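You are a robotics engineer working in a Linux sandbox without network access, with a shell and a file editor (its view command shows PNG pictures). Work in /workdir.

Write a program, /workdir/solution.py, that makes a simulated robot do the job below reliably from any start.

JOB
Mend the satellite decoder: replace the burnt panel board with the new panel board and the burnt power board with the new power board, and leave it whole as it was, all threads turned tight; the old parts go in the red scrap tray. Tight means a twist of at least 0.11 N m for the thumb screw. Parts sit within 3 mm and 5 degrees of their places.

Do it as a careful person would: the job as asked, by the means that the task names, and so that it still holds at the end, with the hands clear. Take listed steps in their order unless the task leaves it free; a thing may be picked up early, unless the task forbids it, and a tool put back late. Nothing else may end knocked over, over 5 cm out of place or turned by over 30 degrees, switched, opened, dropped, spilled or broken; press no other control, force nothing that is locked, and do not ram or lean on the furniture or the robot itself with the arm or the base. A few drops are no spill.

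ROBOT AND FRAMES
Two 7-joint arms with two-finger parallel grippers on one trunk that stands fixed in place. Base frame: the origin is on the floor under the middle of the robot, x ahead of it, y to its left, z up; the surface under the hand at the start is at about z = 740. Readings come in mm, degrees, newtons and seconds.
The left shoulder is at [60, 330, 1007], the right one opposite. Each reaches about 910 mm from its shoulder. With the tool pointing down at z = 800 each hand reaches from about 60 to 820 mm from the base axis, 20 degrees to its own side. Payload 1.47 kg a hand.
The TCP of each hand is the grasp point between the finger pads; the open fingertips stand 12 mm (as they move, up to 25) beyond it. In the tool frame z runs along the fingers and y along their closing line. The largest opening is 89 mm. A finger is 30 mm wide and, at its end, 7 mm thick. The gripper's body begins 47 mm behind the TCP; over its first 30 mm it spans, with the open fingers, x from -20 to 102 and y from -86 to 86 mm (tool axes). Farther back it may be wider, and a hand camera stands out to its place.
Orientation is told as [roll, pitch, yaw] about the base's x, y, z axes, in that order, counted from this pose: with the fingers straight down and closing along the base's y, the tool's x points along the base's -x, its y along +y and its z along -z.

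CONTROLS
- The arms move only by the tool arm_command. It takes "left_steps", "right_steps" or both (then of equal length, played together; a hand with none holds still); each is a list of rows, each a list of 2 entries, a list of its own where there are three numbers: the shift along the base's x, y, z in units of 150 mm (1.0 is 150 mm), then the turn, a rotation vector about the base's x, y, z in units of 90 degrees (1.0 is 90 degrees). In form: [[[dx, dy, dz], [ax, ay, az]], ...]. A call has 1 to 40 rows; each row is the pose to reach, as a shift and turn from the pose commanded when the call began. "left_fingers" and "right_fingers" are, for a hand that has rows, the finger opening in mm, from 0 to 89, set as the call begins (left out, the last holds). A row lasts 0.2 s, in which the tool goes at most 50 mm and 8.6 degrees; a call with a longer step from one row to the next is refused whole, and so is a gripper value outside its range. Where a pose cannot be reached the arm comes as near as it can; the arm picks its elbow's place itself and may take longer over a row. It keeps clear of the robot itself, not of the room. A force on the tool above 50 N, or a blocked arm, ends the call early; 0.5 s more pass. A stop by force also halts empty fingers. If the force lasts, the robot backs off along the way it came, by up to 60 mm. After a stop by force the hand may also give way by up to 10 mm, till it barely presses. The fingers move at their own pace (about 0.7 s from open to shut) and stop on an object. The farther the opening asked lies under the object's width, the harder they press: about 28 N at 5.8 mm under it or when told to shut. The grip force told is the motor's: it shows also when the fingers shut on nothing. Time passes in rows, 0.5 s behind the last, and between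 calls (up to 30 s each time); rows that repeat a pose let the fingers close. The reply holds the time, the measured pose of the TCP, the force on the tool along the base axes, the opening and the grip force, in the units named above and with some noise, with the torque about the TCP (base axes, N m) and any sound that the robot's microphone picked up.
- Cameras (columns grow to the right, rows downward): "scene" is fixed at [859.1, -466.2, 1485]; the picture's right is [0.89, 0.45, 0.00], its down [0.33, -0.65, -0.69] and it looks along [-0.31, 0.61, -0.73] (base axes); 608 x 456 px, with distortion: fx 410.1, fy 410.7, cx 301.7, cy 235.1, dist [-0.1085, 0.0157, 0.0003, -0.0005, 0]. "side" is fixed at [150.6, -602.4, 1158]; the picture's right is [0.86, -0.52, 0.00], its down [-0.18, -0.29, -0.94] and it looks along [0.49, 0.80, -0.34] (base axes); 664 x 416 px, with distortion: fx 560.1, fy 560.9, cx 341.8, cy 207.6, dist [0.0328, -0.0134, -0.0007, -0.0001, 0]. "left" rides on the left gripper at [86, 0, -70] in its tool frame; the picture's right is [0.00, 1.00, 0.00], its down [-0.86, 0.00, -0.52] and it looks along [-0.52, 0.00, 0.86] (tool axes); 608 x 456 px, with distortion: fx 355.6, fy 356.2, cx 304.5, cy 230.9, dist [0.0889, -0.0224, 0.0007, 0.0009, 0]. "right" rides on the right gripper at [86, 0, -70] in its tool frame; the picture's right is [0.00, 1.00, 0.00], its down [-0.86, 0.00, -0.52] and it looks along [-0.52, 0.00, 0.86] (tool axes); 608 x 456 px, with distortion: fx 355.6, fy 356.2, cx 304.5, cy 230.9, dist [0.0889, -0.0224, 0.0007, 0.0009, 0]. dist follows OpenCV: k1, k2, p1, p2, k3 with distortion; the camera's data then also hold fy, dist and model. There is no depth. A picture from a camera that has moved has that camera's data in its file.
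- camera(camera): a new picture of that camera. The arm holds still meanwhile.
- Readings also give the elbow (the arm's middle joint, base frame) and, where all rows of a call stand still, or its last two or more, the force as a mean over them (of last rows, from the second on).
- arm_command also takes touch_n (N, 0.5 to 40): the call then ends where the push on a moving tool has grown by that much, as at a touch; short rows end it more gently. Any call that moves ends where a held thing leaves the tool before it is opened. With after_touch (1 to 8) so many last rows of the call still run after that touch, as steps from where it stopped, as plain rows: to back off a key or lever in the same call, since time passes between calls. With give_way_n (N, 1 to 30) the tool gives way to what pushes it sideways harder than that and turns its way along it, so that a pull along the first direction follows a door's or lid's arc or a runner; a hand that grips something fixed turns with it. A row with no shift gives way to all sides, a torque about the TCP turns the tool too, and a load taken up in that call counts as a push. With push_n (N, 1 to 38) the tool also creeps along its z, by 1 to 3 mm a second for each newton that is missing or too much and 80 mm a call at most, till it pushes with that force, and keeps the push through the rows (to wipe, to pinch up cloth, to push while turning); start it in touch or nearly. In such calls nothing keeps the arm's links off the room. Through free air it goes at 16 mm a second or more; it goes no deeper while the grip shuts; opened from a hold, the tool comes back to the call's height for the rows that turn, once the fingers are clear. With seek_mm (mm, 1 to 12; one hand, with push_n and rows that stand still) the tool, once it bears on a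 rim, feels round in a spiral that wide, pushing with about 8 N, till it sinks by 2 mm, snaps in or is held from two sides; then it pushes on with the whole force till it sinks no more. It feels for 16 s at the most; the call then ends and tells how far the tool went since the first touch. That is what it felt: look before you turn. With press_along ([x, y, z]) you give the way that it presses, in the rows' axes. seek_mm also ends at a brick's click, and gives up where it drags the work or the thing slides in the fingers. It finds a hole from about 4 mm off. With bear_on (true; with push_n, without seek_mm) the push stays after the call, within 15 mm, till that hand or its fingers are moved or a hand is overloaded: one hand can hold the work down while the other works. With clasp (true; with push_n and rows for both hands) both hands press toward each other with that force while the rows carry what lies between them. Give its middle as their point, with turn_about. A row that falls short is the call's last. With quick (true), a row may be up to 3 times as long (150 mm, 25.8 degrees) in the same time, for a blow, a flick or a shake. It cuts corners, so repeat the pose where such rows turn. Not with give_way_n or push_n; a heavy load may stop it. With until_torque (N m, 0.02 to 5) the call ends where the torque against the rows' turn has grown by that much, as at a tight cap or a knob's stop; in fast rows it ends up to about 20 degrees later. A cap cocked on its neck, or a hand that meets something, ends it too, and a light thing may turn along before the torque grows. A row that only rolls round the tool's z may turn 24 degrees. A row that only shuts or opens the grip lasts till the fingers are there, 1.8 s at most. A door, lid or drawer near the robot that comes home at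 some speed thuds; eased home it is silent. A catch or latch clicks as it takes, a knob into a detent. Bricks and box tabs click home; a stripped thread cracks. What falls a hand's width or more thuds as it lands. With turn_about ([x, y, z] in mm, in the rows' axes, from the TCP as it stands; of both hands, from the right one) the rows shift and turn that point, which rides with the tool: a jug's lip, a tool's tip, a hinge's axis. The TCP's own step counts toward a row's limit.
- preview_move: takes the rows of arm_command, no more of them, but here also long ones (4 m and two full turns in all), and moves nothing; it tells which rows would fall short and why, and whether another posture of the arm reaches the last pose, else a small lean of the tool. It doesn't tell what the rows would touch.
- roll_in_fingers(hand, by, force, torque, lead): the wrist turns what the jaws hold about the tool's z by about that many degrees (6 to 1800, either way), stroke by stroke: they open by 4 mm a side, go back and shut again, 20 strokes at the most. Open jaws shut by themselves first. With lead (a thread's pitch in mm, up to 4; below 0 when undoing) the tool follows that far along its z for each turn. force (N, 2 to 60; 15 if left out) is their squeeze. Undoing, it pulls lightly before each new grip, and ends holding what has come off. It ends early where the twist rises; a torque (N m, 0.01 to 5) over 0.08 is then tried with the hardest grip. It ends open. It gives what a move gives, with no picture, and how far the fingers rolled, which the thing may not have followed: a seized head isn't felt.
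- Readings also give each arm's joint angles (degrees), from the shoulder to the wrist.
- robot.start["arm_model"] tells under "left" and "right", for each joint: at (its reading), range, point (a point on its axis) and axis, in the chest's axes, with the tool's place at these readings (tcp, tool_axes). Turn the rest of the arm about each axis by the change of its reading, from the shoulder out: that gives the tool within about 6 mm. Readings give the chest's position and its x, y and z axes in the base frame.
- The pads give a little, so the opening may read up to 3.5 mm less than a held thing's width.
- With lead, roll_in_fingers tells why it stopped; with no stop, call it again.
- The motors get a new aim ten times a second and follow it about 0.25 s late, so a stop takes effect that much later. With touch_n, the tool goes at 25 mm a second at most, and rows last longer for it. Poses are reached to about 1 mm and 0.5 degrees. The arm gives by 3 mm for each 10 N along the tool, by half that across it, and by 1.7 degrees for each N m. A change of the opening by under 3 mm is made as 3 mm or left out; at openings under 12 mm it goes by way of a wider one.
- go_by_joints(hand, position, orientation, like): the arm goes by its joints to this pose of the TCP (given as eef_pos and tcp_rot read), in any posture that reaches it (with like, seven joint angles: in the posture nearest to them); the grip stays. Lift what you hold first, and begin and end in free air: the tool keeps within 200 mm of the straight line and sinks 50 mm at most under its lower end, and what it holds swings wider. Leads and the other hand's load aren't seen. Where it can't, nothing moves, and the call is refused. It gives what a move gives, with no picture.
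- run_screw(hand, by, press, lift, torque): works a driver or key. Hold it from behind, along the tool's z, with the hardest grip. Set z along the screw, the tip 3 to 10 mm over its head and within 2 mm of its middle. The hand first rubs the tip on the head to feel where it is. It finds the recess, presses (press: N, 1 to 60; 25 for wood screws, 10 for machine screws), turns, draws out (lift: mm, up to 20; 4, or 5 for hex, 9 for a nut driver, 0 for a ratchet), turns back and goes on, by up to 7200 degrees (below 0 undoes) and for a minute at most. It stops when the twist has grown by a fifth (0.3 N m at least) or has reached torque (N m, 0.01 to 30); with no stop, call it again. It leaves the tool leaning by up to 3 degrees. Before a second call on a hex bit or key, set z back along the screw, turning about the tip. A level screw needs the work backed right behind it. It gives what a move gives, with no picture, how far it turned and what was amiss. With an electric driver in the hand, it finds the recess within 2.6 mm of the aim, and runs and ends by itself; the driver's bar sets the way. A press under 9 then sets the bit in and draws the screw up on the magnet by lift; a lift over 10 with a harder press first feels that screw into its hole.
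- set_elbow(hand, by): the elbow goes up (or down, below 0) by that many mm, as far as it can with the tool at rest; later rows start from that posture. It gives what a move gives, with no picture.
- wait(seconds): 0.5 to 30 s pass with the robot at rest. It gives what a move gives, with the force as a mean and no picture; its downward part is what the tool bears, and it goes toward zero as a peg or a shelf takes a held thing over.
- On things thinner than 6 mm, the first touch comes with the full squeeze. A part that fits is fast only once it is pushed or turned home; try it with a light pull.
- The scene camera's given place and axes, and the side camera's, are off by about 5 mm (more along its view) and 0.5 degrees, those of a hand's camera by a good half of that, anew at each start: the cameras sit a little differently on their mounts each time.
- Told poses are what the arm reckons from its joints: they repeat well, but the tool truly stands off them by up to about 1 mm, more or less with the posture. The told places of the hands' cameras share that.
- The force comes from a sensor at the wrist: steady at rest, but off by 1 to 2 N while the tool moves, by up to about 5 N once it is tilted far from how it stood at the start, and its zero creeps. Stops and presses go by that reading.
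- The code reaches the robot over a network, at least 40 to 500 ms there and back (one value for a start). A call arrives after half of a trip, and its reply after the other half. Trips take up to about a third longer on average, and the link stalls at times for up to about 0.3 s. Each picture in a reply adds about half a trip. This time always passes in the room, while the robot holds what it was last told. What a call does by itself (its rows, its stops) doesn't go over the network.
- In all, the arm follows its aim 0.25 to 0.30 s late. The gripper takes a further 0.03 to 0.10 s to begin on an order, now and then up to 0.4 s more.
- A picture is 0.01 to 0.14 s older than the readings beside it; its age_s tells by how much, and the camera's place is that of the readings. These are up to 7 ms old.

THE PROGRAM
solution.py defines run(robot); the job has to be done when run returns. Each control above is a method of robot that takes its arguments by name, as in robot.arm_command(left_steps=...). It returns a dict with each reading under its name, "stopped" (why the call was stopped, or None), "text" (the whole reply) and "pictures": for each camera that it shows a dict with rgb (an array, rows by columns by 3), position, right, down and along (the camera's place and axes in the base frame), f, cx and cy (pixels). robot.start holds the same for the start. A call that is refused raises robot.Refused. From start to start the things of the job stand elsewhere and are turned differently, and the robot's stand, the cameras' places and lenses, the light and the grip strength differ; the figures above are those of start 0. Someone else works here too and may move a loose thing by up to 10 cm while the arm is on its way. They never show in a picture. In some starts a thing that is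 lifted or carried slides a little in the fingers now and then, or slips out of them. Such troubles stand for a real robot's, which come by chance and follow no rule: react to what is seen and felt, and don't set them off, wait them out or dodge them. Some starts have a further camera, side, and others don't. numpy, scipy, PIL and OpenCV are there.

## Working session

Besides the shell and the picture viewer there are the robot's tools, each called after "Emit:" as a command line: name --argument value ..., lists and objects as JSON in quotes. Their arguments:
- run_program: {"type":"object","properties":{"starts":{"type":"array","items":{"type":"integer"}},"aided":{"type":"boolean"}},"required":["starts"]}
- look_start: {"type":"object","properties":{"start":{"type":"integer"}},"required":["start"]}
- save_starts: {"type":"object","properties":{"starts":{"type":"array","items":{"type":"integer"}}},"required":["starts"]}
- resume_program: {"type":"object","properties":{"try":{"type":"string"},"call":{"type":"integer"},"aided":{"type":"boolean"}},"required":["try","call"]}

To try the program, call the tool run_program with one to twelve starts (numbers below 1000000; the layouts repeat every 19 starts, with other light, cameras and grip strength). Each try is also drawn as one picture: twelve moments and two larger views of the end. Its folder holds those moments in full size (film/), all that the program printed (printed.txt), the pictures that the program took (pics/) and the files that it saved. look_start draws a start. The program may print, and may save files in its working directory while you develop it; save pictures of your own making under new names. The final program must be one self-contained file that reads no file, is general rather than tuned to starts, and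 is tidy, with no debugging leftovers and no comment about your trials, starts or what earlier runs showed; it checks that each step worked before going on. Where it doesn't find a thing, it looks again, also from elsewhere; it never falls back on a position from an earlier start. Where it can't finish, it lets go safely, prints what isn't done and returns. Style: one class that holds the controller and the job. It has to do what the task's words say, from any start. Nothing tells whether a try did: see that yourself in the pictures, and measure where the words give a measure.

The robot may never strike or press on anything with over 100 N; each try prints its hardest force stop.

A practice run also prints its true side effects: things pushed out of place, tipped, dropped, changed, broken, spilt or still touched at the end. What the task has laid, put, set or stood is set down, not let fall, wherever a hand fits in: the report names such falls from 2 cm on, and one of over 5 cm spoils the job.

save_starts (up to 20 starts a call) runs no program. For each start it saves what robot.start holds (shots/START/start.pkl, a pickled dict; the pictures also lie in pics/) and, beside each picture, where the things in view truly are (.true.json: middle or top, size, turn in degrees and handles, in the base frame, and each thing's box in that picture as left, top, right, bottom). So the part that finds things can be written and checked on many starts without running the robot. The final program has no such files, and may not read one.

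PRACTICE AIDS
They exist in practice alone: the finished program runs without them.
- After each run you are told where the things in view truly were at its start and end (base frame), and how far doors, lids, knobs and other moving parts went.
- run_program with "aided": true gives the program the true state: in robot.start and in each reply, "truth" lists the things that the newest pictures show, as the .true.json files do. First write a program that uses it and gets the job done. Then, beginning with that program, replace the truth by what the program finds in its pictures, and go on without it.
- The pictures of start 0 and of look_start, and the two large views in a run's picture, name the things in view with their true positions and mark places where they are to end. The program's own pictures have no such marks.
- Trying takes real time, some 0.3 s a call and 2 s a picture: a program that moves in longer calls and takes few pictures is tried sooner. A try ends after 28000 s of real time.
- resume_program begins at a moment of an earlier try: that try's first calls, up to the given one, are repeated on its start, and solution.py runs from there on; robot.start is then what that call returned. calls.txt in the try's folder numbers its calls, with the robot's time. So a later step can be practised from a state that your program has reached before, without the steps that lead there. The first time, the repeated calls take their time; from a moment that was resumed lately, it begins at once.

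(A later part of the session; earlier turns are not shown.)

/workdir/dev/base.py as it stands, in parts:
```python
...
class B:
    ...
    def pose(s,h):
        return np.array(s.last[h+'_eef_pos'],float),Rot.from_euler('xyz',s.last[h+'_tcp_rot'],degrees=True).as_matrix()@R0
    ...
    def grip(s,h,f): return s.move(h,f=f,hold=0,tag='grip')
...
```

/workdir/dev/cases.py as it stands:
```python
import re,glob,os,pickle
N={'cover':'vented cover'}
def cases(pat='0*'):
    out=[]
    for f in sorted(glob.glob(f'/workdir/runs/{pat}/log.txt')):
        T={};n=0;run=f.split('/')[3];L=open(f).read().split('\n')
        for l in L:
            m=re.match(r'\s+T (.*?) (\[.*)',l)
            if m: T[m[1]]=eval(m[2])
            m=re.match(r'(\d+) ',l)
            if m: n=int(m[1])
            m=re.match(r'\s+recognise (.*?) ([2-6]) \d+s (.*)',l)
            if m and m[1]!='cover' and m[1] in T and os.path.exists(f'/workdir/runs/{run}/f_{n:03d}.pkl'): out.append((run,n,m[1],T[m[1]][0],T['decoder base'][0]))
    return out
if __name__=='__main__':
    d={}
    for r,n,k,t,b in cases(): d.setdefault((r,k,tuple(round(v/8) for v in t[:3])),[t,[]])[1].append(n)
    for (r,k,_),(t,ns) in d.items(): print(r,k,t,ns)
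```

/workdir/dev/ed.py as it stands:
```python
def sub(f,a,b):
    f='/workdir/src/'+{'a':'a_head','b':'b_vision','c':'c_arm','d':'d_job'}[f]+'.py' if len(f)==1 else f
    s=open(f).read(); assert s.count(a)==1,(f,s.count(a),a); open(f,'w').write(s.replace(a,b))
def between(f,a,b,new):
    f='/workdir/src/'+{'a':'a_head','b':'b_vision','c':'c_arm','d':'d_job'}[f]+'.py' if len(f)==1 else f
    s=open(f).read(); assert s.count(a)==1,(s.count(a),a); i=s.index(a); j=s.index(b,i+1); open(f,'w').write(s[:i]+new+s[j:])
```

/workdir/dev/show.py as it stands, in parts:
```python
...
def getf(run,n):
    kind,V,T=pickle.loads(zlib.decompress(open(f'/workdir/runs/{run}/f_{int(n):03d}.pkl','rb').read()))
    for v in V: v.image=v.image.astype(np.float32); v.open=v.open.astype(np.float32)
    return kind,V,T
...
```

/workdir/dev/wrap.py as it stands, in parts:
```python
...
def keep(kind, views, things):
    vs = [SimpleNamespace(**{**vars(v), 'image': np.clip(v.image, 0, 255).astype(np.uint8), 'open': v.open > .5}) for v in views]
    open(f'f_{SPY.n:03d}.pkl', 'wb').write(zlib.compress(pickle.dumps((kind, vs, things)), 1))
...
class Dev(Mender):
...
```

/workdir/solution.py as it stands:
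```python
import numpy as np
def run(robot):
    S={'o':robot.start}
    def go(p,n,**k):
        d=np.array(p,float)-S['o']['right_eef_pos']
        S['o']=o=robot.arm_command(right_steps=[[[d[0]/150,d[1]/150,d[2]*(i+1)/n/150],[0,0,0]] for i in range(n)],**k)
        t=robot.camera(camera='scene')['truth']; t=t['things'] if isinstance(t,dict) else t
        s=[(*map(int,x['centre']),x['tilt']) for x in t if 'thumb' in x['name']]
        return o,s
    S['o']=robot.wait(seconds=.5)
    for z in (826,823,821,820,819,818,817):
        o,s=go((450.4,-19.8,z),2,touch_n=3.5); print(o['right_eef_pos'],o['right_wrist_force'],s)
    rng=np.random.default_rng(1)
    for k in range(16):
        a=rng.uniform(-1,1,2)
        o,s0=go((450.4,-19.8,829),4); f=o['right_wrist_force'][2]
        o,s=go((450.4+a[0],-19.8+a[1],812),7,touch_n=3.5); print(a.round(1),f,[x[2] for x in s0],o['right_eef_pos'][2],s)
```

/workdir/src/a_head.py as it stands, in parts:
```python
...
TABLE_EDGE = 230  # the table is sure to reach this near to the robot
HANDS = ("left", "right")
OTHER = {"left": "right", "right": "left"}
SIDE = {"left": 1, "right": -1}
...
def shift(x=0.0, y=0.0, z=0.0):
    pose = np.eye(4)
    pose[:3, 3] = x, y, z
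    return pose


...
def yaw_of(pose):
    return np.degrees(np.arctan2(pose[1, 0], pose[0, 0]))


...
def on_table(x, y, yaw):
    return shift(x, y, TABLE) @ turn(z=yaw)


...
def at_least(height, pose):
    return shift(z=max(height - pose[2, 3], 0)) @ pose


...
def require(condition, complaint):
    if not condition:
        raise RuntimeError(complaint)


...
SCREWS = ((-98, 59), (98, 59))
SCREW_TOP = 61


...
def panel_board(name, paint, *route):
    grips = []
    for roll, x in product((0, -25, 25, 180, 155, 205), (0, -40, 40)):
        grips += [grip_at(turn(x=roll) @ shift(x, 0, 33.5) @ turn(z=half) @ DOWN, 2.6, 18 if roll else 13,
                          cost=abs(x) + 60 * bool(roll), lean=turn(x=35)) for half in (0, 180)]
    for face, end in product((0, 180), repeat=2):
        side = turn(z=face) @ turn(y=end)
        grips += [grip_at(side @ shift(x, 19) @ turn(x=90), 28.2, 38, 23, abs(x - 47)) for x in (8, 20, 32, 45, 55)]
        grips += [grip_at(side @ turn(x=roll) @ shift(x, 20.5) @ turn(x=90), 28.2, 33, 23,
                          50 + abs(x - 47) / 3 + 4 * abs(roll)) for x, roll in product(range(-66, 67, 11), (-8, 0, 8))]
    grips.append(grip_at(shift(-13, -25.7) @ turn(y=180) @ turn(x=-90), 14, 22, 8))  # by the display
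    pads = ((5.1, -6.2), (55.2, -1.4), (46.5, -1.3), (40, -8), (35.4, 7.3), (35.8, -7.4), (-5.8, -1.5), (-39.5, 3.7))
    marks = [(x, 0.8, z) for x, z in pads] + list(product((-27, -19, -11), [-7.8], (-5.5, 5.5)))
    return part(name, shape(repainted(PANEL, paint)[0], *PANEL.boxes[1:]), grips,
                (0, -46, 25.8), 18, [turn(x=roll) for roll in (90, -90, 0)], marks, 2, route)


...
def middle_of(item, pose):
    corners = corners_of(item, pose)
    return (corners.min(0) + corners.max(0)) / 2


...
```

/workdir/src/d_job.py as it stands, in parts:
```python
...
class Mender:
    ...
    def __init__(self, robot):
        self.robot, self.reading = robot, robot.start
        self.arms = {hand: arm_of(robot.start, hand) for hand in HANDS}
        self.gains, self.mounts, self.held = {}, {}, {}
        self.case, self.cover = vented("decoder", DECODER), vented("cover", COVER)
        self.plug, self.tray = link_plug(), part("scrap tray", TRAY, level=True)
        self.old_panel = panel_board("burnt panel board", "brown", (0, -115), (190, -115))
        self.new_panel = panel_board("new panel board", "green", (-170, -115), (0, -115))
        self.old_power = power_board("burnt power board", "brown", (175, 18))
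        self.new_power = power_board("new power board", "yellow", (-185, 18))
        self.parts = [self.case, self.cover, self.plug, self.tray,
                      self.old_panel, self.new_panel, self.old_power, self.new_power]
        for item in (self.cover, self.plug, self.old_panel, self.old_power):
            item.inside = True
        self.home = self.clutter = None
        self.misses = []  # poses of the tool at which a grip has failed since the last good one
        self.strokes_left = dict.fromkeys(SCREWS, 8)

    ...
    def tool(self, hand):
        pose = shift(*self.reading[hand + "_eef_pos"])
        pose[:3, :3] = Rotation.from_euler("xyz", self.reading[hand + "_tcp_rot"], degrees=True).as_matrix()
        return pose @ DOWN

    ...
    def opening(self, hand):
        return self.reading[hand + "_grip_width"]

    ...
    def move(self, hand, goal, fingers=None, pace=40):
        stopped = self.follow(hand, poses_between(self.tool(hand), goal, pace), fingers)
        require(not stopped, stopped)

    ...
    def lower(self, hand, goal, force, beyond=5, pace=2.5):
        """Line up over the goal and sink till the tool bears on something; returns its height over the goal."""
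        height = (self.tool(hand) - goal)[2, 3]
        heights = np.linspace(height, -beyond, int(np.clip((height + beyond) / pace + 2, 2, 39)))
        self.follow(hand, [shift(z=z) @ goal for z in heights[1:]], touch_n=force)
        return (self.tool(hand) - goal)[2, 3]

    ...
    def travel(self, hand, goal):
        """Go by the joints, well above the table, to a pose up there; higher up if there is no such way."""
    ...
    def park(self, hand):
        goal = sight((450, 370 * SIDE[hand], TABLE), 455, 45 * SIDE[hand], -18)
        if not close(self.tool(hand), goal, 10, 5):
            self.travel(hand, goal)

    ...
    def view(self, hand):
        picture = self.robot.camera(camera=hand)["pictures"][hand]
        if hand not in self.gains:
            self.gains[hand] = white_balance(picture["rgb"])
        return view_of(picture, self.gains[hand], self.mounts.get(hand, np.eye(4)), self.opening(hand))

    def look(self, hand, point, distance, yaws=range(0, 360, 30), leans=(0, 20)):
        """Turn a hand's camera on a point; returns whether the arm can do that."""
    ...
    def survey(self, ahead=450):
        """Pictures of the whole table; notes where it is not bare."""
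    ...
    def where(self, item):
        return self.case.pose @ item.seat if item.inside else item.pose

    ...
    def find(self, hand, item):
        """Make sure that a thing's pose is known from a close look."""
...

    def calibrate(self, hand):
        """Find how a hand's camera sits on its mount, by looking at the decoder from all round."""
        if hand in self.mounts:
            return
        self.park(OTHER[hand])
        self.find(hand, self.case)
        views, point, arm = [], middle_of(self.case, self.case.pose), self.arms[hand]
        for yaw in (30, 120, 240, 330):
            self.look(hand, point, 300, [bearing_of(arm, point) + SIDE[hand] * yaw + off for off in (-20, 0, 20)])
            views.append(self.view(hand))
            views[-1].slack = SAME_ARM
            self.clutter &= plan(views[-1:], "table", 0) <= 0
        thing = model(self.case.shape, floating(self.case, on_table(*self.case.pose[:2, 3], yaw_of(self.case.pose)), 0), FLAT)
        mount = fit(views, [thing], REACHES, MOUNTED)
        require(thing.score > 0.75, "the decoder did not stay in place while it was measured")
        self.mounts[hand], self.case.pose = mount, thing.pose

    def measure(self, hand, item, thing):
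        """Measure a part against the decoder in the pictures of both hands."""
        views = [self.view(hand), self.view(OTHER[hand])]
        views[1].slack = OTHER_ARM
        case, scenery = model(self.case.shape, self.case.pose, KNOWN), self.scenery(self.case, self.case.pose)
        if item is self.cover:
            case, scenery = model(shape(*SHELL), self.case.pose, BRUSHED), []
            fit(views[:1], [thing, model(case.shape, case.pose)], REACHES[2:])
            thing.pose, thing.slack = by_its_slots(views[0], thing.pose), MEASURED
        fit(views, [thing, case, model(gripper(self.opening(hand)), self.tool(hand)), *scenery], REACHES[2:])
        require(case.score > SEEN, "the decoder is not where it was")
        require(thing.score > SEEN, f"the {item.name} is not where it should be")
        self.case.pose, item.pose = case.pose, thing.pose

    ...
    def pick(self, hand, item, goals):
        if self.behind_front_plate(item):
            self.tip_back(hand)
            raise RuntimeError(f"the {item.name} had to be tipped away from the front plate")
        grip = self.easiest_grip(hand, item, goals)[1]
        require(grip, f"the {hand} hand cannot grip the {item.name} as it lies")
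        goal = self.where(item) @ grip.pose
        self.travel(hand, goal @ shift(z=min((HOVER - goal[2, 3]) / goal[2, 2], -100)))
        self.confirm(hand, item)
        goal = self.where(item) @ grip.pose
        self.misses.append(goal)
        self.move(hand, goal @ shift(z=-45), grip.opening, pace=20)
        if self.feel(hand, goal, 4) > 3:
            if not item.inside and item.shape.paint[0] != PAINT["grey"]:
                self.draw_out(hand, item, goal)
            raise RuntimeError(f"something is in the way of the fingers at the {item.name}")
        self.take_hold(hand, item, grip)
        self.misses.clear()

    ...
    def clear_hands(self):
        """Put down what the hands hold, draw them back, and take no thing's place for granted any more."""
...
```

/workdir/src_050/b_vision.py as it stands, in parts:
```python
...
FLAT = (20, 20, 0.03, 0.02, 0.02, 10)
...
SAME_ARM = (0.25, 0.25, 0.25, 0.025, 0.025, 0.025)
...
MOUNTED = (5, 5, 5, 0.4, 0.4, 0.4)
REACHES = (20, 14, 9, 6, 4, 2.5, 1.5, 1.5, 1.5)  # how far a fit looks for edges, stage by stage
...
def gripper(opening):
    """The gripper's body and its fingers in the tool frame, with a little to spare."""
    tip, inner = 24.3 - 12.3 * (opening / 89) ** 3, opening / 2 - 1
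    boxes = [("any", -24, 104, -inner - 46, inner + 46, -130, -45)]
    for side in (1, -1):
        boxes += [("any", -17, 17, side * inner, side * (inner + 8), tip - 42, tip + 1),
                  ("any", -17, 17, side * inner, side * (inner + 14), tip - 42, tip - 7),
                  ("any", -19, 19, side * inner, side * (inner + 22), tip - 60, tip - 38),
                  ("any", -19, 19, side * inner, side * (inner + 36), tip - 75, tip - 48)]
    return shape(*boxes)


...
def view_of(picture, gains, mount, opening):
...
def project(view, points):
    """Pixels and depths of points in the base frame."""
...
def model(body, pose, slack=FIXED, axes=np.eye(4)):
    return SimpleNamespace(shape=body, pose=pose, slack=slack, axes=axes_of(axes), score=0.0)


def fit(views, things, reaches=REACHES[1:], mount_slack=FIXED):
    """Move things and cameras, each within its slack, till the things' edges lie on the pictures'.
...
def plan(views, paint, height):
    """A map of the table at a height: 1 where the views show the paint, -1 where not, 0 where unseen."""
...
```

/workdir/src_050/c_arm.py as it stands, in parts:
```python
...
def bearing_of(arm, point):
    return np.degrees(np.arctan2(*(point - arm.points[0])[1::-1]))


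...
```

```bash
cd /workdir && cat > /tmp/e.py <<'E'
from ed import *
sub('d','''        self.gains, self.mounts, self.held = {}, {}, {}
''','''        self.gains, self.mounts, self.held = {}, {}, {}
        self.sags = dict.fromkeys(HANDS, 0.0)  # how far each hand truly is under its told place
''')
sub('d','''        pose = shift(*self.reading[hand + "_eef_pos"])
''','''        pose = shift(*self.reading[hand + "_eef_pos"]) @ shift(z=-self.sags[hand])
''')
sub('d','''        return view_of(picture, self.gains[hand], self.mounts.get(hand, np.eye(4)), self.opening(hand))
''','''        view = view_of(picture, self.gains[hand], self.mounts.get(hand, np.eye(4)), self.opening(hand))
        view.eye[2, 3] -= self.sags[hand]
        return view
''')
between('d','    def calibrate(self, hand):','    def measure(self, hand','''    def calibrate(self, hand):
        """Find a hand's true height by touching the decoder, and its camera's true place by looking from all round."""
        if hand in self.mounts:
            return
        self.park(OTHER[hand])
        self.find(hand, self.case)
        standing = on_table(*self.case.pose[:2, 3], yaw_of(self.case.pose))
        views, bearing = [], bearing_of(self.arms[hand], standing[:3, 3])
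        touch = on_table(*standing[:2, 3], bearing + 180) @ shift(z=VENT_TOP + TIP) @ DOWN
        self.travel(hand, at_least(HOVER, touch))
        self.move(hand, shift(z=12) @ touch, 0, pace=12)
        sag = self.lower(hand, touch, 3, beyond=9, pace=1)
        require(abs(sag) < 6, "the decoder is not under the fingers")
        self.sags[hand] += sag
        for yaw in bearing + SIDE[hand] * np.array([30, 120, 240, 330]):
            self.look(hand, middle_of(self.case, standing), 300, (yaw - 20, yaw, yaw + 20))
            views.append(self.view(hand))
            views[-1].slack = SAME_ARM
            self.clutter &= plan(views[-1:], "table", 0) <= 0
        thing = model(self.case.shape, standing, FLAT)
        mount = fit(views, [thing], REACHES, MOUNTED)
        require(thing.score > 0.75, "the decoder did not stay in place while it was measured")
        self.mounts[hand], self.case.pose = mount, thing.pose

''')
sub('d','''        goal = self.where(item) @ grip.pose
        self.misses.append(goal)
''','''        goal = self.where(item) @ grip.pose @ shift(z=item.inside * (0, 1.5, -1.5)[len(self.misses) % 3])
        self.misses.append(goal)
''')
sub('a','SCREW_TOP = 61\n','SCREW_TOP, VENT_TOP = 61, 59\n')
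sub('a','shift(x, 0, 33.5)','shift(x, 0, 33.2)')
sub('b','tip, inner = 24.3 - 12.3','tip, inner = TIP - 12.3')
E
PYTHONPATH=$PYTHONPATH:/workdir/dev python /tmp/e.py; sed -n 1,27p src/b_vision.py; sed -n 64,426p src/b_vision.py
```

```text
# ---------------------------------------------------------------- measuring

# How far a fit may shift and turn a thing, along and about three axes.
FIXED = (1e-4,) * 6
FLAT = (20, 20, 0.03, 0.02, 0.02, 10)
MEASURED = (0.01,) * 6
KNOWN = (0.5, 0.5, 0.3, 0.1, 0.1, 0.2)
BRUSHED = (1.5, 1.5, 0.3, 0.1, 0.1, 1)
SETTLED = (1.5, 1.5, 1, 0.5, 0.5, 0.5)
NUDGED = (20, 20, 0.5, 0.2, 0.2, 10)
LOOSE = (20, 20, 3, 2, 2, 10)
FREE = (20, 20, 20, 15, 15, 15)
PINCHED = (5, 0.4, 5, 0.5, 5, 0.5)
SAME_ARM = (0.25, 0.25, 0.25, 0.025, 0.025, 0.025)
OTHER_ARM = (2, 2, 2, 0.3, 0.3, 0.3)
MOUNTED = (5, 5, 5, 0.4, 0.4, 0.4)
REACHES = (20, 14, 9, 6, 4, 2.5, 1.5, 1.5, 1.5)  # how far a fit looks for edges, stage by stage
CAMERA = shift(86.3, 0, -70) @ turn(y=-31.1) @ turn(z=90)


def sight(point, distance, yaw, lean=0.0):
    """The pose of a tool whose camera sees a point from this distance, clear of the fingers."""
    return shift(*point) @ turn(z=yaw) @ turn(y=-lean) @ DOWN @ shift(*-apply(CAMERA, (0, -distance / 6, distance)))


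def project(view, points):
    """Pixels and depths of points in the base frame."""
    local = apply(inverse(view.eye), points)
    depth = np.maximum(local[..., 2], 1.0)
    x, y = local[..., 0] / depth, local[..., 1] / depth
    k1, k2, p1, p2, k3 = view.dist
    r = np.minimum(x * x + y * y, 1.5)
    gain = 1 + r * (k1 + r * (k2 + r * k3))
    bent = np.stack([x * gain + 2 * p1 * x * y + p2 * (r + 2 * x * x),
                     y * gain + p1 * (r + 2 * y * y) + 2 * p2 * x * y], -1)
    return np.clip(bent * view.focal + view.centre, -9999, 9999), depth


def sample(image, pixels):
    if not pixels.size:
        return np.zeros(pixels.shape[:2])
    return cv2.remap(image, pixels.astype(np.float32), None, cv2.INTER_LINEAR)


def cast(origin, targets, things):
    """The paint that each ray meets first, and where (1 is at its target)."""
    ahead, _, up = (targets - origin).T
    on_the_table = origin[..., 0] + ahead * (origin[..., 2] - TABLE) / np.maximum(-up, 1e-6) > TABLE_EDGE
    nearest, paint = np.full(len(targets), np.inf), np.where(on_the_table, PAINT["table"], PAINT["any"])
    for thing in things:
        back = inverse(thing.pose)
        start = apply(back, origin)[..., None, :]
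        way = apply(back, targets)[:, None] - start + 1e-9
        a, b = (thing.shape.low - start) / way, (thing.shape.high - start) / way
        enter, leave = np.minimum(a, b).max(2), np.maximum(a, b).min(2)
        enter[(enter > leave) | (enter < 0)] = np.inf
        closer = enter.min(1) < nearest
        nearest[closer] = enter.min(1)[closer]
        paint[closer] = thing.shape.paint[enter.argmin(1)][closer]
    return paint, nearest


def blocked(body, pose, things):
    """How likely a body that comes down to about this pose is held up by one of the things, from 0 to 1."""
    shares = np.array(list(product(np.linspace(0, 1, 12), np.linspace(0, 1, 4), (0, 1))))[:, None]
    points = apply(pose, body.low + shares * (body.high - body.low)).reshape(-1, 3)
    misses = np.array(list(product((-1.2, 0, 1.2), (-1.2, 0, 1.2), [0])))
    points = (points[points[:, 2] < TABLE + 62] + misses[:, None]).reshape(-1, 3)
    depths = 100 - 100 * cast(points + (0, 0, 100), points, things)[1].reshape(len(misses), -1)
    return np.clip((depths.max(1, initial=0) - 1) / 5, 0, 1).mean()


def outline(view, thing, things):
    """Points of a thing's edges at which the view shows one paint next to another."""
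    eye = view.eye[:3, 3]
    points = apply(thing.pose, thing.shape.points)
    ways = thing.shape.ways @ thing.pose[:3, :3].T
    pixels, depth = project(view, points)
    keep = sample(view.open, pixels[None])[0] > 0.99
    slant = length(np.cross(ways, unit(points - eye)), axis=1)
    keep &= (slant > 0.25) & (slant * thing.shape.sizes * view.focal[0] / depth > 3.5)
    keep &= cast(eye, points, things)[1] > 1 - 0.3 / depth
    points, ways, depth = points[keep], ways[keep], depth[keep]
    across = unit(np.cross(ways, points - eye))
    step = across * (depth / view.focal[0])[:, None]
    far_a, a, b, far_b = (cast(eye, points + k * step, things)[0] for k in (1.5, 0.1, -0.1, -1.5))
    keep = (a != b) & (a == far_a) & (b == far_b) & (a != PAINT["any"]) & (b != PAINT["any"])
    tone = np.array([np.log(colour) - np.log(colour).mean() + bright for colour, bright in PAINTS.values()])
    back = inverse(thing.pose)
    return SimpleNamespace(points=apply(back, points[keep]), ways=ways[keep] @ back[:3, :3].T,
                           across=across[keep] @ back[:3, :3].T, contrast=unit(tone[a[keep]] - tone[b[keep]]),
                           fine=(a[keep] == PAINT["slot"]) | (b[keep] == PAINT["slot"]),
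                           dull=thing.shape.paint[0] == PAINT["brown"])


def edge_gaps(view, pose, edges, reach):
    """How many pixels each edge lies beside its place, how that changes per mm, and which were found."""
    points = apply(pose, edges.points)
    pixels, depth = project(view, points)
    slopes = np.stack([project(view, points + 0.01 * axis)[0] - pixels for axis in np.eye(3)], 1) / 0.01
    along = unit(np.einsum("ni,nij->nj", edges.ways @ pose[:3, :3].T, slopes) + 1e-9)
    normal = along[:, ::-1] * (1, -1)
    normal *= np.sign(np.einsum("ni,nij,nj->n", edges.across @ pose[:3, :3].T, slopes, normal))[:, None]
    span = np.maximum(reach * view.focal[0] / depth, 3.0)
    steps = np.linspace(-1.4, 1.4, 43)
    line = pixels[:, None] + steps[:, None] * (span[:, None] * normal)[:, None]
    colours = sum(sample(view.image, line + k * along[:, None]) for k in (-2, -1, 0, 1, 2)) / 5
    if reach > 2 or edges.dull:
        colours = 100 * np.log(colours + 15)  # so that edges in shadow count as much as lit ones
    rise = 7.5 * ndimage.gaussian_filter1d(np.einsum("nsc,nc->ns", colours, edges.contrast), 3, order=1)
    rise *= sample(view.open, line) > 0.99
    before, here, after = rise[:, 5:-7], rise[:, 6:-6], rise[:, 7:-5]
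    peaks = here * (here > before) * (here >= after) * (before != 0) * (after != 0)
    best = np.arange(len(points)), (peaks * (1 - 0.5 * steps[6:-6] ** 2)).argmax(1)
    between = 0.5 * (after[best] - before[best]) / np.maximum(2 * here[best] - before[best] - after[best], 1e-6)
    gaps = (steps[6:-6][best[1]] + np.clip(between, -1, 1) * (steps[1] - steps[0])) * span
    found = (peaks[best] > 2.5) & (~edges.fine | (reach < 3))
    return gaps, np.einsum("nij,nj->ni", slopes, normal), found, span


def leverage(frame, points, slopes):
    """Pixels per mm and per degree when the points move with a frame, along and about its axes."""
    slopes = slopes @ frame[:3, :3]
    return np.hstack([slopes, np.radians(np.cross(apply(inverse(frame), points), slopes))])


def model(body, pose, slack=FIXED, axes=np.eye(4)):
    return SimpleNamespace(shape=body, pose=pose, slack=slack, axes=axes_of(axes), score=0.0)


def fit(views, things, reaches=REACHES[1:], mount_slack=FIXED):
    """Move things and cameras, each within its slack, till the things' edges lie on the pictures'.

    Sets pose and score (the share of its edges that was found) of each thing and returns the
    correction of the mount that all the views have in common.
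    """
    movers = [*things, *views]
    slack = np.concatenate([mover.slack for mover in movers] + [np.broadcast_to(mount_slack, 6)])
    moved, mount, edges = np.zeros(len(slack)), np.eye(4), {}
    for stage, reach in enumerate(reaches):
        rows, gaps, spans = [np.zeros((0, len(slack)))], [[]], [[]]
        hits = [[] for _ in things]
        frames = [shift(*thing.pose[:3, 3]) @ thing.axes for thing in things]
        for (v, view), (t, thing) in product(enumerate(views, len(things)), enumerate(things)):
            if thing.slack is FIXED:
                continue
            if stage % 3 == 0:
                edges[v, t] = outline(view, thing, things)
            if not len(edges[v, t].points):
                continue
            gap, slopes, found, span = edge_gaps(view, thing.pose, edges[v, t], reach)
            hits[t] += list((found * np.where(np.abs(gap) < 0.4 * span, 1, 0.5))[~edges[v, t].fine])
            points = apply(thing.pose, edges[v, t].points[found])
            row = np.zeros((len(points), len(slack)))
            row[:, 6 * t:6 * t + 6] = leverage(frames[t], points, slopes[found])
            row[:, 6 * v:6 * v + 6] = row[:, -6:] = -leverage(view.eye, points, slopes[found])
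            rows.append(row)
            gaps.append(gap[found])
            spans.append(span[found])
        rows, gaps, spans = np.vstack(rows), np.concatenate(gaps), np.concatenate(spans)
        change = np.zeros(len(slack))
        for width in (1, 0.5, 0.25, 0.15, 0.12):
            weighted = rows.T / (1 + ((gaps - rows @ change) / (width * spans)) ** 2) ** 2
            change = np.linalg.solve(weighted @ rows + np.diag(slack ** -2.0), weighted @ gaps - moved / slack ** 2)
        moved += change
        steps = [shift(*part[:3]) @ turn(*part[3:]) for part in change.reshape(-1, 6)]
        mount = mount @ steps[-1]
        for thing, frame, step, hit in zip(things, frames, steps, hits):
            thing.pose = frame @ step @ inverse(frame) @ thing.pose
            thing.score = sum(hit) / max(len(hit), 16)
        for view, step in zip(views, steps[len(things):]):
            view.eye = view.eye @ steps[-1] @ step
    return mount


def by_its_slots(view, pose):
    """The pose of the cover, moved by whole slots till all the slots of its vent lie on dark lines."""
    pixels = project(view, apply(pose, [(x, 0, 59) for x in range(-75, 76, 3)]))[0]
    light = np.log(sample(view.image, pixels[None])[0].sum(1) + 15)
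    dark = np.minimum(light[:-1:2], light[2::2]) - light[1::2]
    return pose @ shift(6 * np.convolve(np.clip(dark, 0, 0.1), np.ones(15), "valid").argmax() - 30)


# ---------------------------------------------------------------- finding

CELL = 3
CELLS = np.mgrid[150:880:CELL, -540:690:CELL].transpose(1, 2, 0).astype(float)


def painted(view, paint):
    """How surely each pixel of a view shows this paint, from 0 to 1."""
    red, green, blue = np.moveaxis(cv2.GaussianBlur(view.image, (0, 0), 1) + 2, 2, 0)
    warm, cool, light = np.log(red / green), np.log(blue / green), green / np.percentile(green, 80)
    masks = {"table": (np.abs(warm - 0.13) < 0.065) & (np.abs(cool + 0.37) < 0.11) & (light > 0.3),
             "grey": (np.abs(warm) < 0.1) & (np.abs(cool + 0.04) < 0.14) & (light < 1.1),
             "green": (warm < -0.25) & (cool < -0.25),
             "yellow": (np.abs(warm - 0.12) < 0.12) & (cool < -0.52),
             "blue": cool > 0.12,
             "red": warm > 0.55,
             "brown": (np.abs(warm - 0.24) < 0.21) & (warm - cool > 0.13) & (light < 0.62)}
    masks["mixed"] = ~masks["table"] & ~masks["red"]
    mask = masks[paint].astype(np.float32)
    if paint == "brown":  # only its specks of solder tell a burnt board from a shadow on the table
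        specks = (blue > 1.2 * ndimage.grey_opening(blue, 7) + 6) & (cv2.blur(mask, (15, 15)) > 0.62)
        mask = ndimage.grey_closing(mask, 9) * np.where(ndimage.distance_transform_edt(~specks) < 18, 1, 0.45)
    return mask


def plan(views, paint, height):
    """A map of the table at a height: 1 where the views show the paint, -1 where not, 0 where unseen."""
    votes, seen = 0, 0
    for view in views:
        pixels = project(view, np.insert(CELLS, 2, TABLE + height, 2))[0]
        votes += sample(view.open * (2 * painted(view, paint) - 1), pixels)
        seen += sample(view.open, pixels)
    return votes / np.maximum(seen, 1)


def area(body, pose, margin=0.0, cells=CELLS):
    """The cells of a map that lie under a body or within a margin of it."""
    corners = (apply(pose, body.corners.reshape(-1, 3))[:, :2] - cells[0, 0]) / CELL
    mask = np.zeros(cells.shape[:2], np.uint8)
    hull = cv2.convexHull(np.round(corners[:, ::-1]).astype(np.int32))
    cv2.polylines(cv2.fillConvexPoly(mask, hull, 1), [hull], True, 1, max(round(2 * margin / CELL), 1))
    return mask > 0


def mean_under(values, body, pose, inner=None, outer=0.0):
    """For a body put at each cell of a map, the map's mean under it, or between two margins round it."""
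    reach = CELL * int((length(body.corners, axis=2).max() + length(pose[:2, 3]) + outer) / CELL + 1)
    cells = np.mgrid[-reach:reach + 1:CELL, -reach:reach + 1:CELL].transpose(1, 2, 0)
    stencil = area(body, pose, outer, cells)
    if inner is not None:
        stencil &= ~area(body, pose, inner, cells)
    return cv2.filter2D(values.astype(np.float32), -1, stencil / stencil.sum(), borderType=cv2.BORDER_REPLICATE)


def candidates(views, item, elsewhere):
    """Poses at which a patch of the item's paint and size lies, the likeliest first."""
    found = []
    for rest in item.rests:
        middle = middle_of(item, rest)
        rest = floating(item, shift(*-middle) @ rest, 0)
        paint = np.where(elsewhere, -0.5, plan(views, item.paint, middle_of(item, rest)[2] - TABLE))
        poses = [turn(z=yaw) @ rest for yaw in range(0, 180, 6)]
        matches = np.array([mean_under(paint, item.shape, pose) - mean_under(paint, item.shape, pose, 3, 18)
                            for pose in poses])
        best = matches.max(0)
        for _ in range(3):
            cell = np.unravel_index(best.argmax(), best.shape)
            if best[cell] > 0.5:
                found.append((best[cell], shift(*CELLS[cell]) @ poses[matches.argmax(0)[cell]]))
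            best[length(CELLS - CELLS[cell], axis=2) < 90] = 0
    return [pose for _, pose in sorted(found, key=lambda match: -match[0])]


def speckle(view, item, pose):
    """How much contrast the view shows at those of an item's marks that face it."""
    patch = np.array(list(product(np.linspace(-1, 1, 7), repeat=2))) * item.mark_size @ view.eye[:3, :2].T
    marks, values = apply(pose, item.marks), [0.0]
    for mark in marks[cast(view.eye[:3, 3], marks, [model(shape(item.shape.boxes[0]), pose)])[1] > 0.999]:
        pixels = project(view, mark + patch)[0][None]
        if sample(view.open, pixels).min() > 0.99:
            values.append(np.log(sample(view.image, pixels)[0] + 5).std(0).max())
    return np.mean(values)


def perched(view, item, pose, scenery):
    """A pose on the table, or those higher up that look the same where something else stands there."""
    middle = middle_of(item, pose)
    if cast(middle + (0, 0, 100), middle[None], scenery)[1] == np.inf:
        return [pose]
    ray = view.eye[:3, 3] - middle
    return [shift(*ray * height / ray[2]) @ pose for height in (0, 8, 16, 28, 40)]


def recognise(views, item, poses, scenery=()):
    """The model that fits the views best, of those that start from these poses, either way round."""
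    things, poses = [], [higher for pose in poses for higher in perched(views[0], item, pose, scenery)]
    for pose, yaw in product(poses, (0, 180)):
        middle = shift(*middle_of(item, pose))
        pose = middle @ turn(z=yaw) @ inverse(middle) @ pose
        loose = model(item.shape, pose, LOOSE if len(views) == 1 else FREE)
        fit(views, [loose, *scenery])
        level = shift(*loose.pose[:2, 3], pose[2, 3]) @ turn(z=yaw_of(loose.pose @ inverse(pose))) @ axes_of(pose)
        flat = model(item.shape, level, FLAT)
        fit(views, [flat, *scenery], REACHES[4:])
        thing = flat if item.level or flat.score > loose.score - 0.05 else loose
        points = apply(thing.pose, item.shape.points)
        buried = np.mean(cast(points + (0, 0, 100), points, scenery)[1] < 0.99) > 0.3
        thing.score = 0 if buried else max(flat.score, loose.score)
        things.append(thing)
    best = max(thing.score for thing in things)
    return max((thing for thing in things if thing.score > best - 0.15),
               key=lambda thing: thing.score + 2 * np.mean([speckle(view, item, thing.pose) for view in views]))


def face_of(board):
    """Points on a board and just beside it, with weights that set the board's mean against its surroundings'."""
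    low, high = board.shape.low[0], board.shape.high[0]
    rows = [[a - 6, *np.linspace(a + 3, b - 3, int((b - a) / 8)), b + 6] if b - a > 2 else [b]
            for a, b in zip(low, high)]
    points = np.array([point for point in product(*rows) if np.abs(point[:2]).max() > 15])  # parts hide the middle
    on = ((points >= low) & (points <= high)).all(1)
    return points, np.where(on, 1 / on.sum(), -0.5 / (~on).sum())


def votes_for(views, paint, points, scenery):
    """Whether the views show a paint at these points, from -1 to 1; at most 0 where the scenery has that paint."""
    votes, seen = -0.5, 1
    for view in views:
        pixels = project(view, points)[0]
        behind, depth = np.reshape(cast(view.eye[:3, 3], points.reshape(-1, 3), scenery), (2, *pixels.shape[:2]))
        visible = sample(view.open, pixels) * (depth > 0.985)
        votes += visible * (np.where(behind == PAINT[paint], 1, 2) * sample(painted(view, paint), pixels) - 1)
        seen += visible
    return votes / seen


def strewn(views, board, near, scenery):
    """Poses round a point, however tilted, at which a board covers a patch of its paint in all the views."""
    space = np.mgrid[-120:120:CELL, -120:120:CELL, -3:87:CELL].transpose(1, 2, 3, 0) + (*near[:2], TABLE)
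    votes = votes_for(views, board.paint, space.reshape(len(space), -1, 3), scenery).reshape(space.shape[:3])
    votes, (points, weights) = ndimage.gaussian_filter(votes, 0.7), face_of(board)

    def match(guesses):
        turned = Rotation.from_euler("xyz", guesses[:, 3:], degrees=True).as_matrix() @ apply(board.rests[0], points).T
        cells = (turned + (guesses[:, :3] - space[0, 0, 0])[..., None]).swapaxes(0, 1) / CELL
        tilts = length(guesses[:, 3:5], axis=1)
        return ndimage.map_coordinates(votes, cells, order=1, cval=-0.5) @ weights - tilts / 600

    random = np.random.default_rng(0)
    places = random.choice(space.reshape(-1, 3)[np.argsort(votes, None)[-6000:]], 20000)
    guesses = np.c_[places, random.normal(0, (35, 15, 360), places.shape)]
    guesses = guesses[np.argsort(match(guesses))[-400:]]
    for scale in np.linspace(1.5, 0.2, 80):
        tries = guesses + scale * random.normal(0, (3, 3, 3, 8, 4, 3), guesses.shape)
        guesses = np.where((match(tries) > match(guesses))[:, None], tries, guesses)
    matches = match(guesses)
    for _ in range(3):
        *place, roll, pitch, yaw = guesses[matches.argmax()]
        matches[length(guesses[:, :3] - place, axis=1) < 25] -= 1
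        yield shift(*place) @ turn(z=yaw) @ turn(y=pitch) @ turn(x=roll) @ board.rests[0]


def recognise_fallen(views, board, poses, scenery):
    """The model of a board, lying any way up, that best fits the views by its edges, its paint and its marks."""
    tilted, level = [*poses, *strewn(views, board, poses[0][:3, 3], scenery)], candidates(views, board, False)[:2]
    flips, (points, weights) = [turn(*flip) for flip in 180 * np.eye(4, 3)], face_of(board)
    things = [model(board.shape, pose @ flip, FREE) for pose, flip in product(tilted, flips)]
    things += [model(board.shape, floating(board, pose @ flip, 0), FLAT) for pose, flip in product(level, flips)]
    for thing in things:
        fit(views, [thing, *scenery], REACHES[2:])
    votes = votes_for(views, board.paint, np.array([apply(thing.pose, points) for thing in things]), scenery)
    for thing, paint in zip(things, votes @ weights):
        marks = np.mean([speckle(view, board, thing.pose) for view in views])
        thing.score = (thing.score + paint) / 2 + marks - (0.15 if thing.slack is FREE else 0.1)
    return max(things, key=lambda thing: thing.score)


def tumbled(views, item, near):
    """Poses, any way up, at which a small part is as wide in every direction as the patch of its paint in each view."""
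    around = np.mgrid[-120:120, -120:120, 15:16].reshape(3, 240, 240).T + (*near[:2], TABLE)
    ways, ends = [], []
    for view in views:
        patches = ndimage.label(sample(view.open * painted(view, item.paint), project(view, around)[0]) > 0.5)[0]
        rays = around[patches == np.bincount(patches.ravel(), patches.ravel() > 0).argmax()] - view.eye[:3, 3]
        ahead = unit(rays.mean(0))
        for angle in range(0, 360, 20):
            aside = unit(np.cross(ahead, turn(z=angle)[:3, 0]))
            ways.append(aside - ahead * (rays @ aside / (rays @ ahead)).max())
            ends.append(ways[-1] @ view.eye[:3, 3])
    corners = item.shape.corners[item.shape.paint == PAINT[item.paint]].reshape(-1, 3)
    guesses = np.tile(np.eye(4), (20000, 1, 1))
    guesses[:, :3, :3] = Rotation.random(len(guesses), 0).as_matrix()
    places, misfits = np.linalg.lstsq(ways, (ends - (ways @ guesses[:, :3, :3] @ corners.T).max(2)).T, rcond=None)[:2]
    guesses[:, :3, 3] = places.T
    for _ in range(16):
        best = guesses[misfits.argmin()]
        misfits[length((guesses - best)[:, :3, :3], axis=(1, 2)) < 0.7] = np.inf
        yield best


def recognise_plug(views, plug, poses, scenery):
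    things = [model(plug.shape, pose, FREE) for pose in (*poses, *tumbled(views, plug, poses[0][:3, 3]))]
    for thing in things:
        fit(views, [thing, *scenery], REACHES[3:])
    return max(things, key=lambda thing: thing.score)
```

```bash
cd /workdir && cat > /tmp/e.py <<'E'
from ed import *
sub('a','HANDS = ("left", "right")\n','TIP = 24.3  # how far the shut fingers reach beyond the tool\'s point\nHANDS = ("left", "right")\n')
E
PYTHONPATH=$PYTHONPATH:/workdir/dev python /tmp/e.py; ls runs/051_start103/state_3* | tr '\n' ' '; cat > dev/x7.py <<'E'
def _steps(s):
    def act():
        s.clear_hands()
        keep('survey', s.survey(), [])
        V=[]
        for yaw,lean,d in ((0,0,235),(120,0,235),(240,0,235),(0,-21,200),(90,-21,160)):
            if s.look('right',(488,-245,747),d,[yaw],[lean]): V.append(s.view('right'))
        keep('screw',V,[])
        V=[]
        for yaw,lean,d in ((0,0,200),(90,-21,160)):
            if s.look('right',(509,-117,787),d,[yaw],[lean]): V.append(s.view('right'))
        s.look('right',(509,79,795),170,[180],[25]); V.append(s.view('right'))
        keep('hole',V,[])
    return [('x',act)]
Dev.steps=_steps
E
python build.py dev resume=051_start103:321 extra=dev/x7.py
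```

```text
runs/051_start103/state_301.pkl runs/051_start103/state_32.pkl runs/051_start103/state_321.pkl runs/051_start103/state_332.pkl runs/051_start103/state_345.pkl runs/051_start103/state_358.pkl runs/051_start103/state_371.pkl runs/051_start103/state_384.pkl runs/051_start103/state_397.pkl 
```

Emit:
resume_program --try "051_start103" --call 321 --aided true

```text
start 103: the program ran to its end; ended at 763 s after 33 calls; force stops 0; side effects: none; picture: runs/059_start103/film.png
truly, at the start (base frame, mm): decoder base middle [621.0, 140.0, 763.0], turned -124.0 degrees; new power board middle [423.0, 183.0, 752.0], turned 113.0 degrees; new panel board middle [679.0, 433.0, 744.0], turned 68.0 degrees; vented cover middle [622.0, 140.0, 774.0], turned -124.0 degrees; thumb screw middle [724.0, 190.0, 789.0], turned -124.0 degrees; thumb screw middle [615.0, 27.0, 789.0], turned -124.0 degrees; red scrap tray top [650.0, -210.0, 744.0], turned -90.0 degrees; scrap tray middle [650.0, -210.0, 754.0], turned -90.0 degrees
truly, at the end (base frame, mm): decoder base middle [451.0, -19.0, 763.0], turned -90.0 degrees; new panel board middle [400.0, -19.0, 765.0], turned -90.0 degrees; vented cover middle [453.0, -18.0, 774.0], turned -90.0 degrees; thumb screw middle [508.0, 79.0, 789.0], turned -92.0 degrees; thumb screw middle [488.0, -245.0, 747.0], turned -115.0 degrees; burnt panel board middle [603.0, -191.0, 748.0], turned -88.0 degrees; burnt power board middle [649.0, -261.0, 756.0], turned 0.0 degrees; red scrap tray top [650.0, -210.0, 744.0], turned -90.0 degrees; decoder leaflet middle [867.0, 114.0, 873.0], turned -91.0 degrees; scrap tray middle [650.0, -210.0, 754.0], turned -90.0 degrees
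The decoder is mended.
clock 762.8 calls 354
```

```bash
cd /workdir && ls runs/059_start103/f_* && python build.py final && cat > dev/t53.py <<'E'
from t32 import *
fs=sorted(int(x.split('_')[-1][:-4]) for x in glob.glob('/workdir/runs/059_start103/f_*.pkl'))
tiles=[]
def crop(v,p,r):
    px,d=project(v,np.array([p],float)); h=r*v.focal[0]/d[0]
    M=np.array([[120/h,0,120-px[0,0]*120/h],[0,120/h,120-px[0,1]*120/h]])
    return cv2.warpAffine(np.clip(v.image,0,255).astype(np.uint8),M,(240,240),flags=cv2.INTER_CUBIC)
_,V,_=getf('059_start103',fs[0]); tiles+=[crop(v,(488,-245,747),40) for v in V[2:]]
_,V,_=getf('059_start103',fs[1]); tiles+=[crop(v,(488,-245,747),20) for v in V]
_,V,_=getf('059_start103',fs[2]); tiles+=[crop(v,p,20) for v,p in zip(V,[(509,-117,787)]*2+[(509,79,793)])]
while len(tiles)%5: tiles.append(tiles[0]*0)
cv2.imwrite('/workdir/v/a.png',np.vstack([np.hstack(tiles[i:i+5]) for i in range(0,len(tiles),5)])[...,::-1])
E
cd dev && python t53.py
```

```text
runs/059_start103/f_335.pkl
runs/059_start103/f_346.pkl
runs/059_start103/f_354.pkl
```

View /workdir/v/a.png

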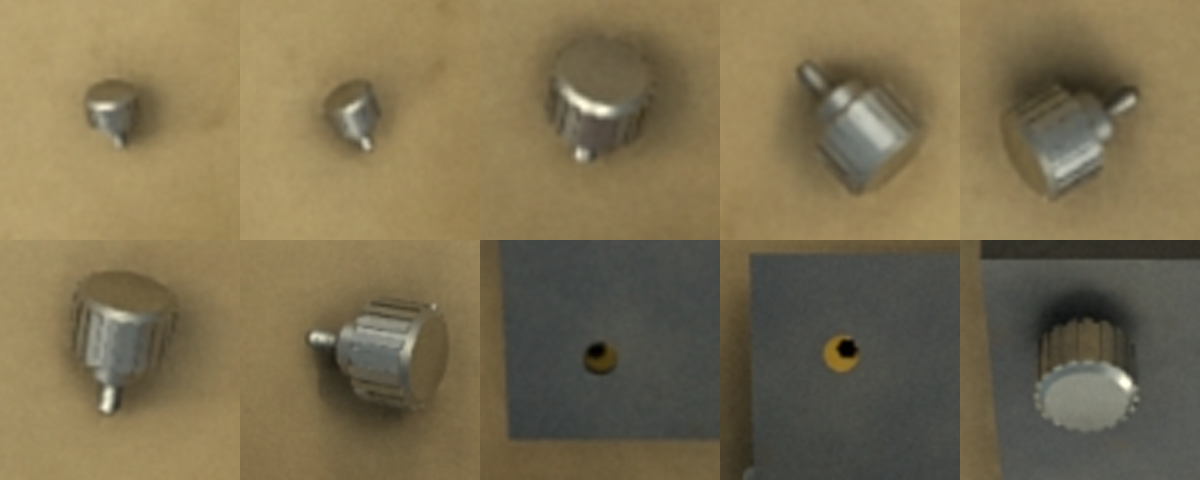

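```bash
cd /workdir && python build.py dev
```

```text
(no output)
```

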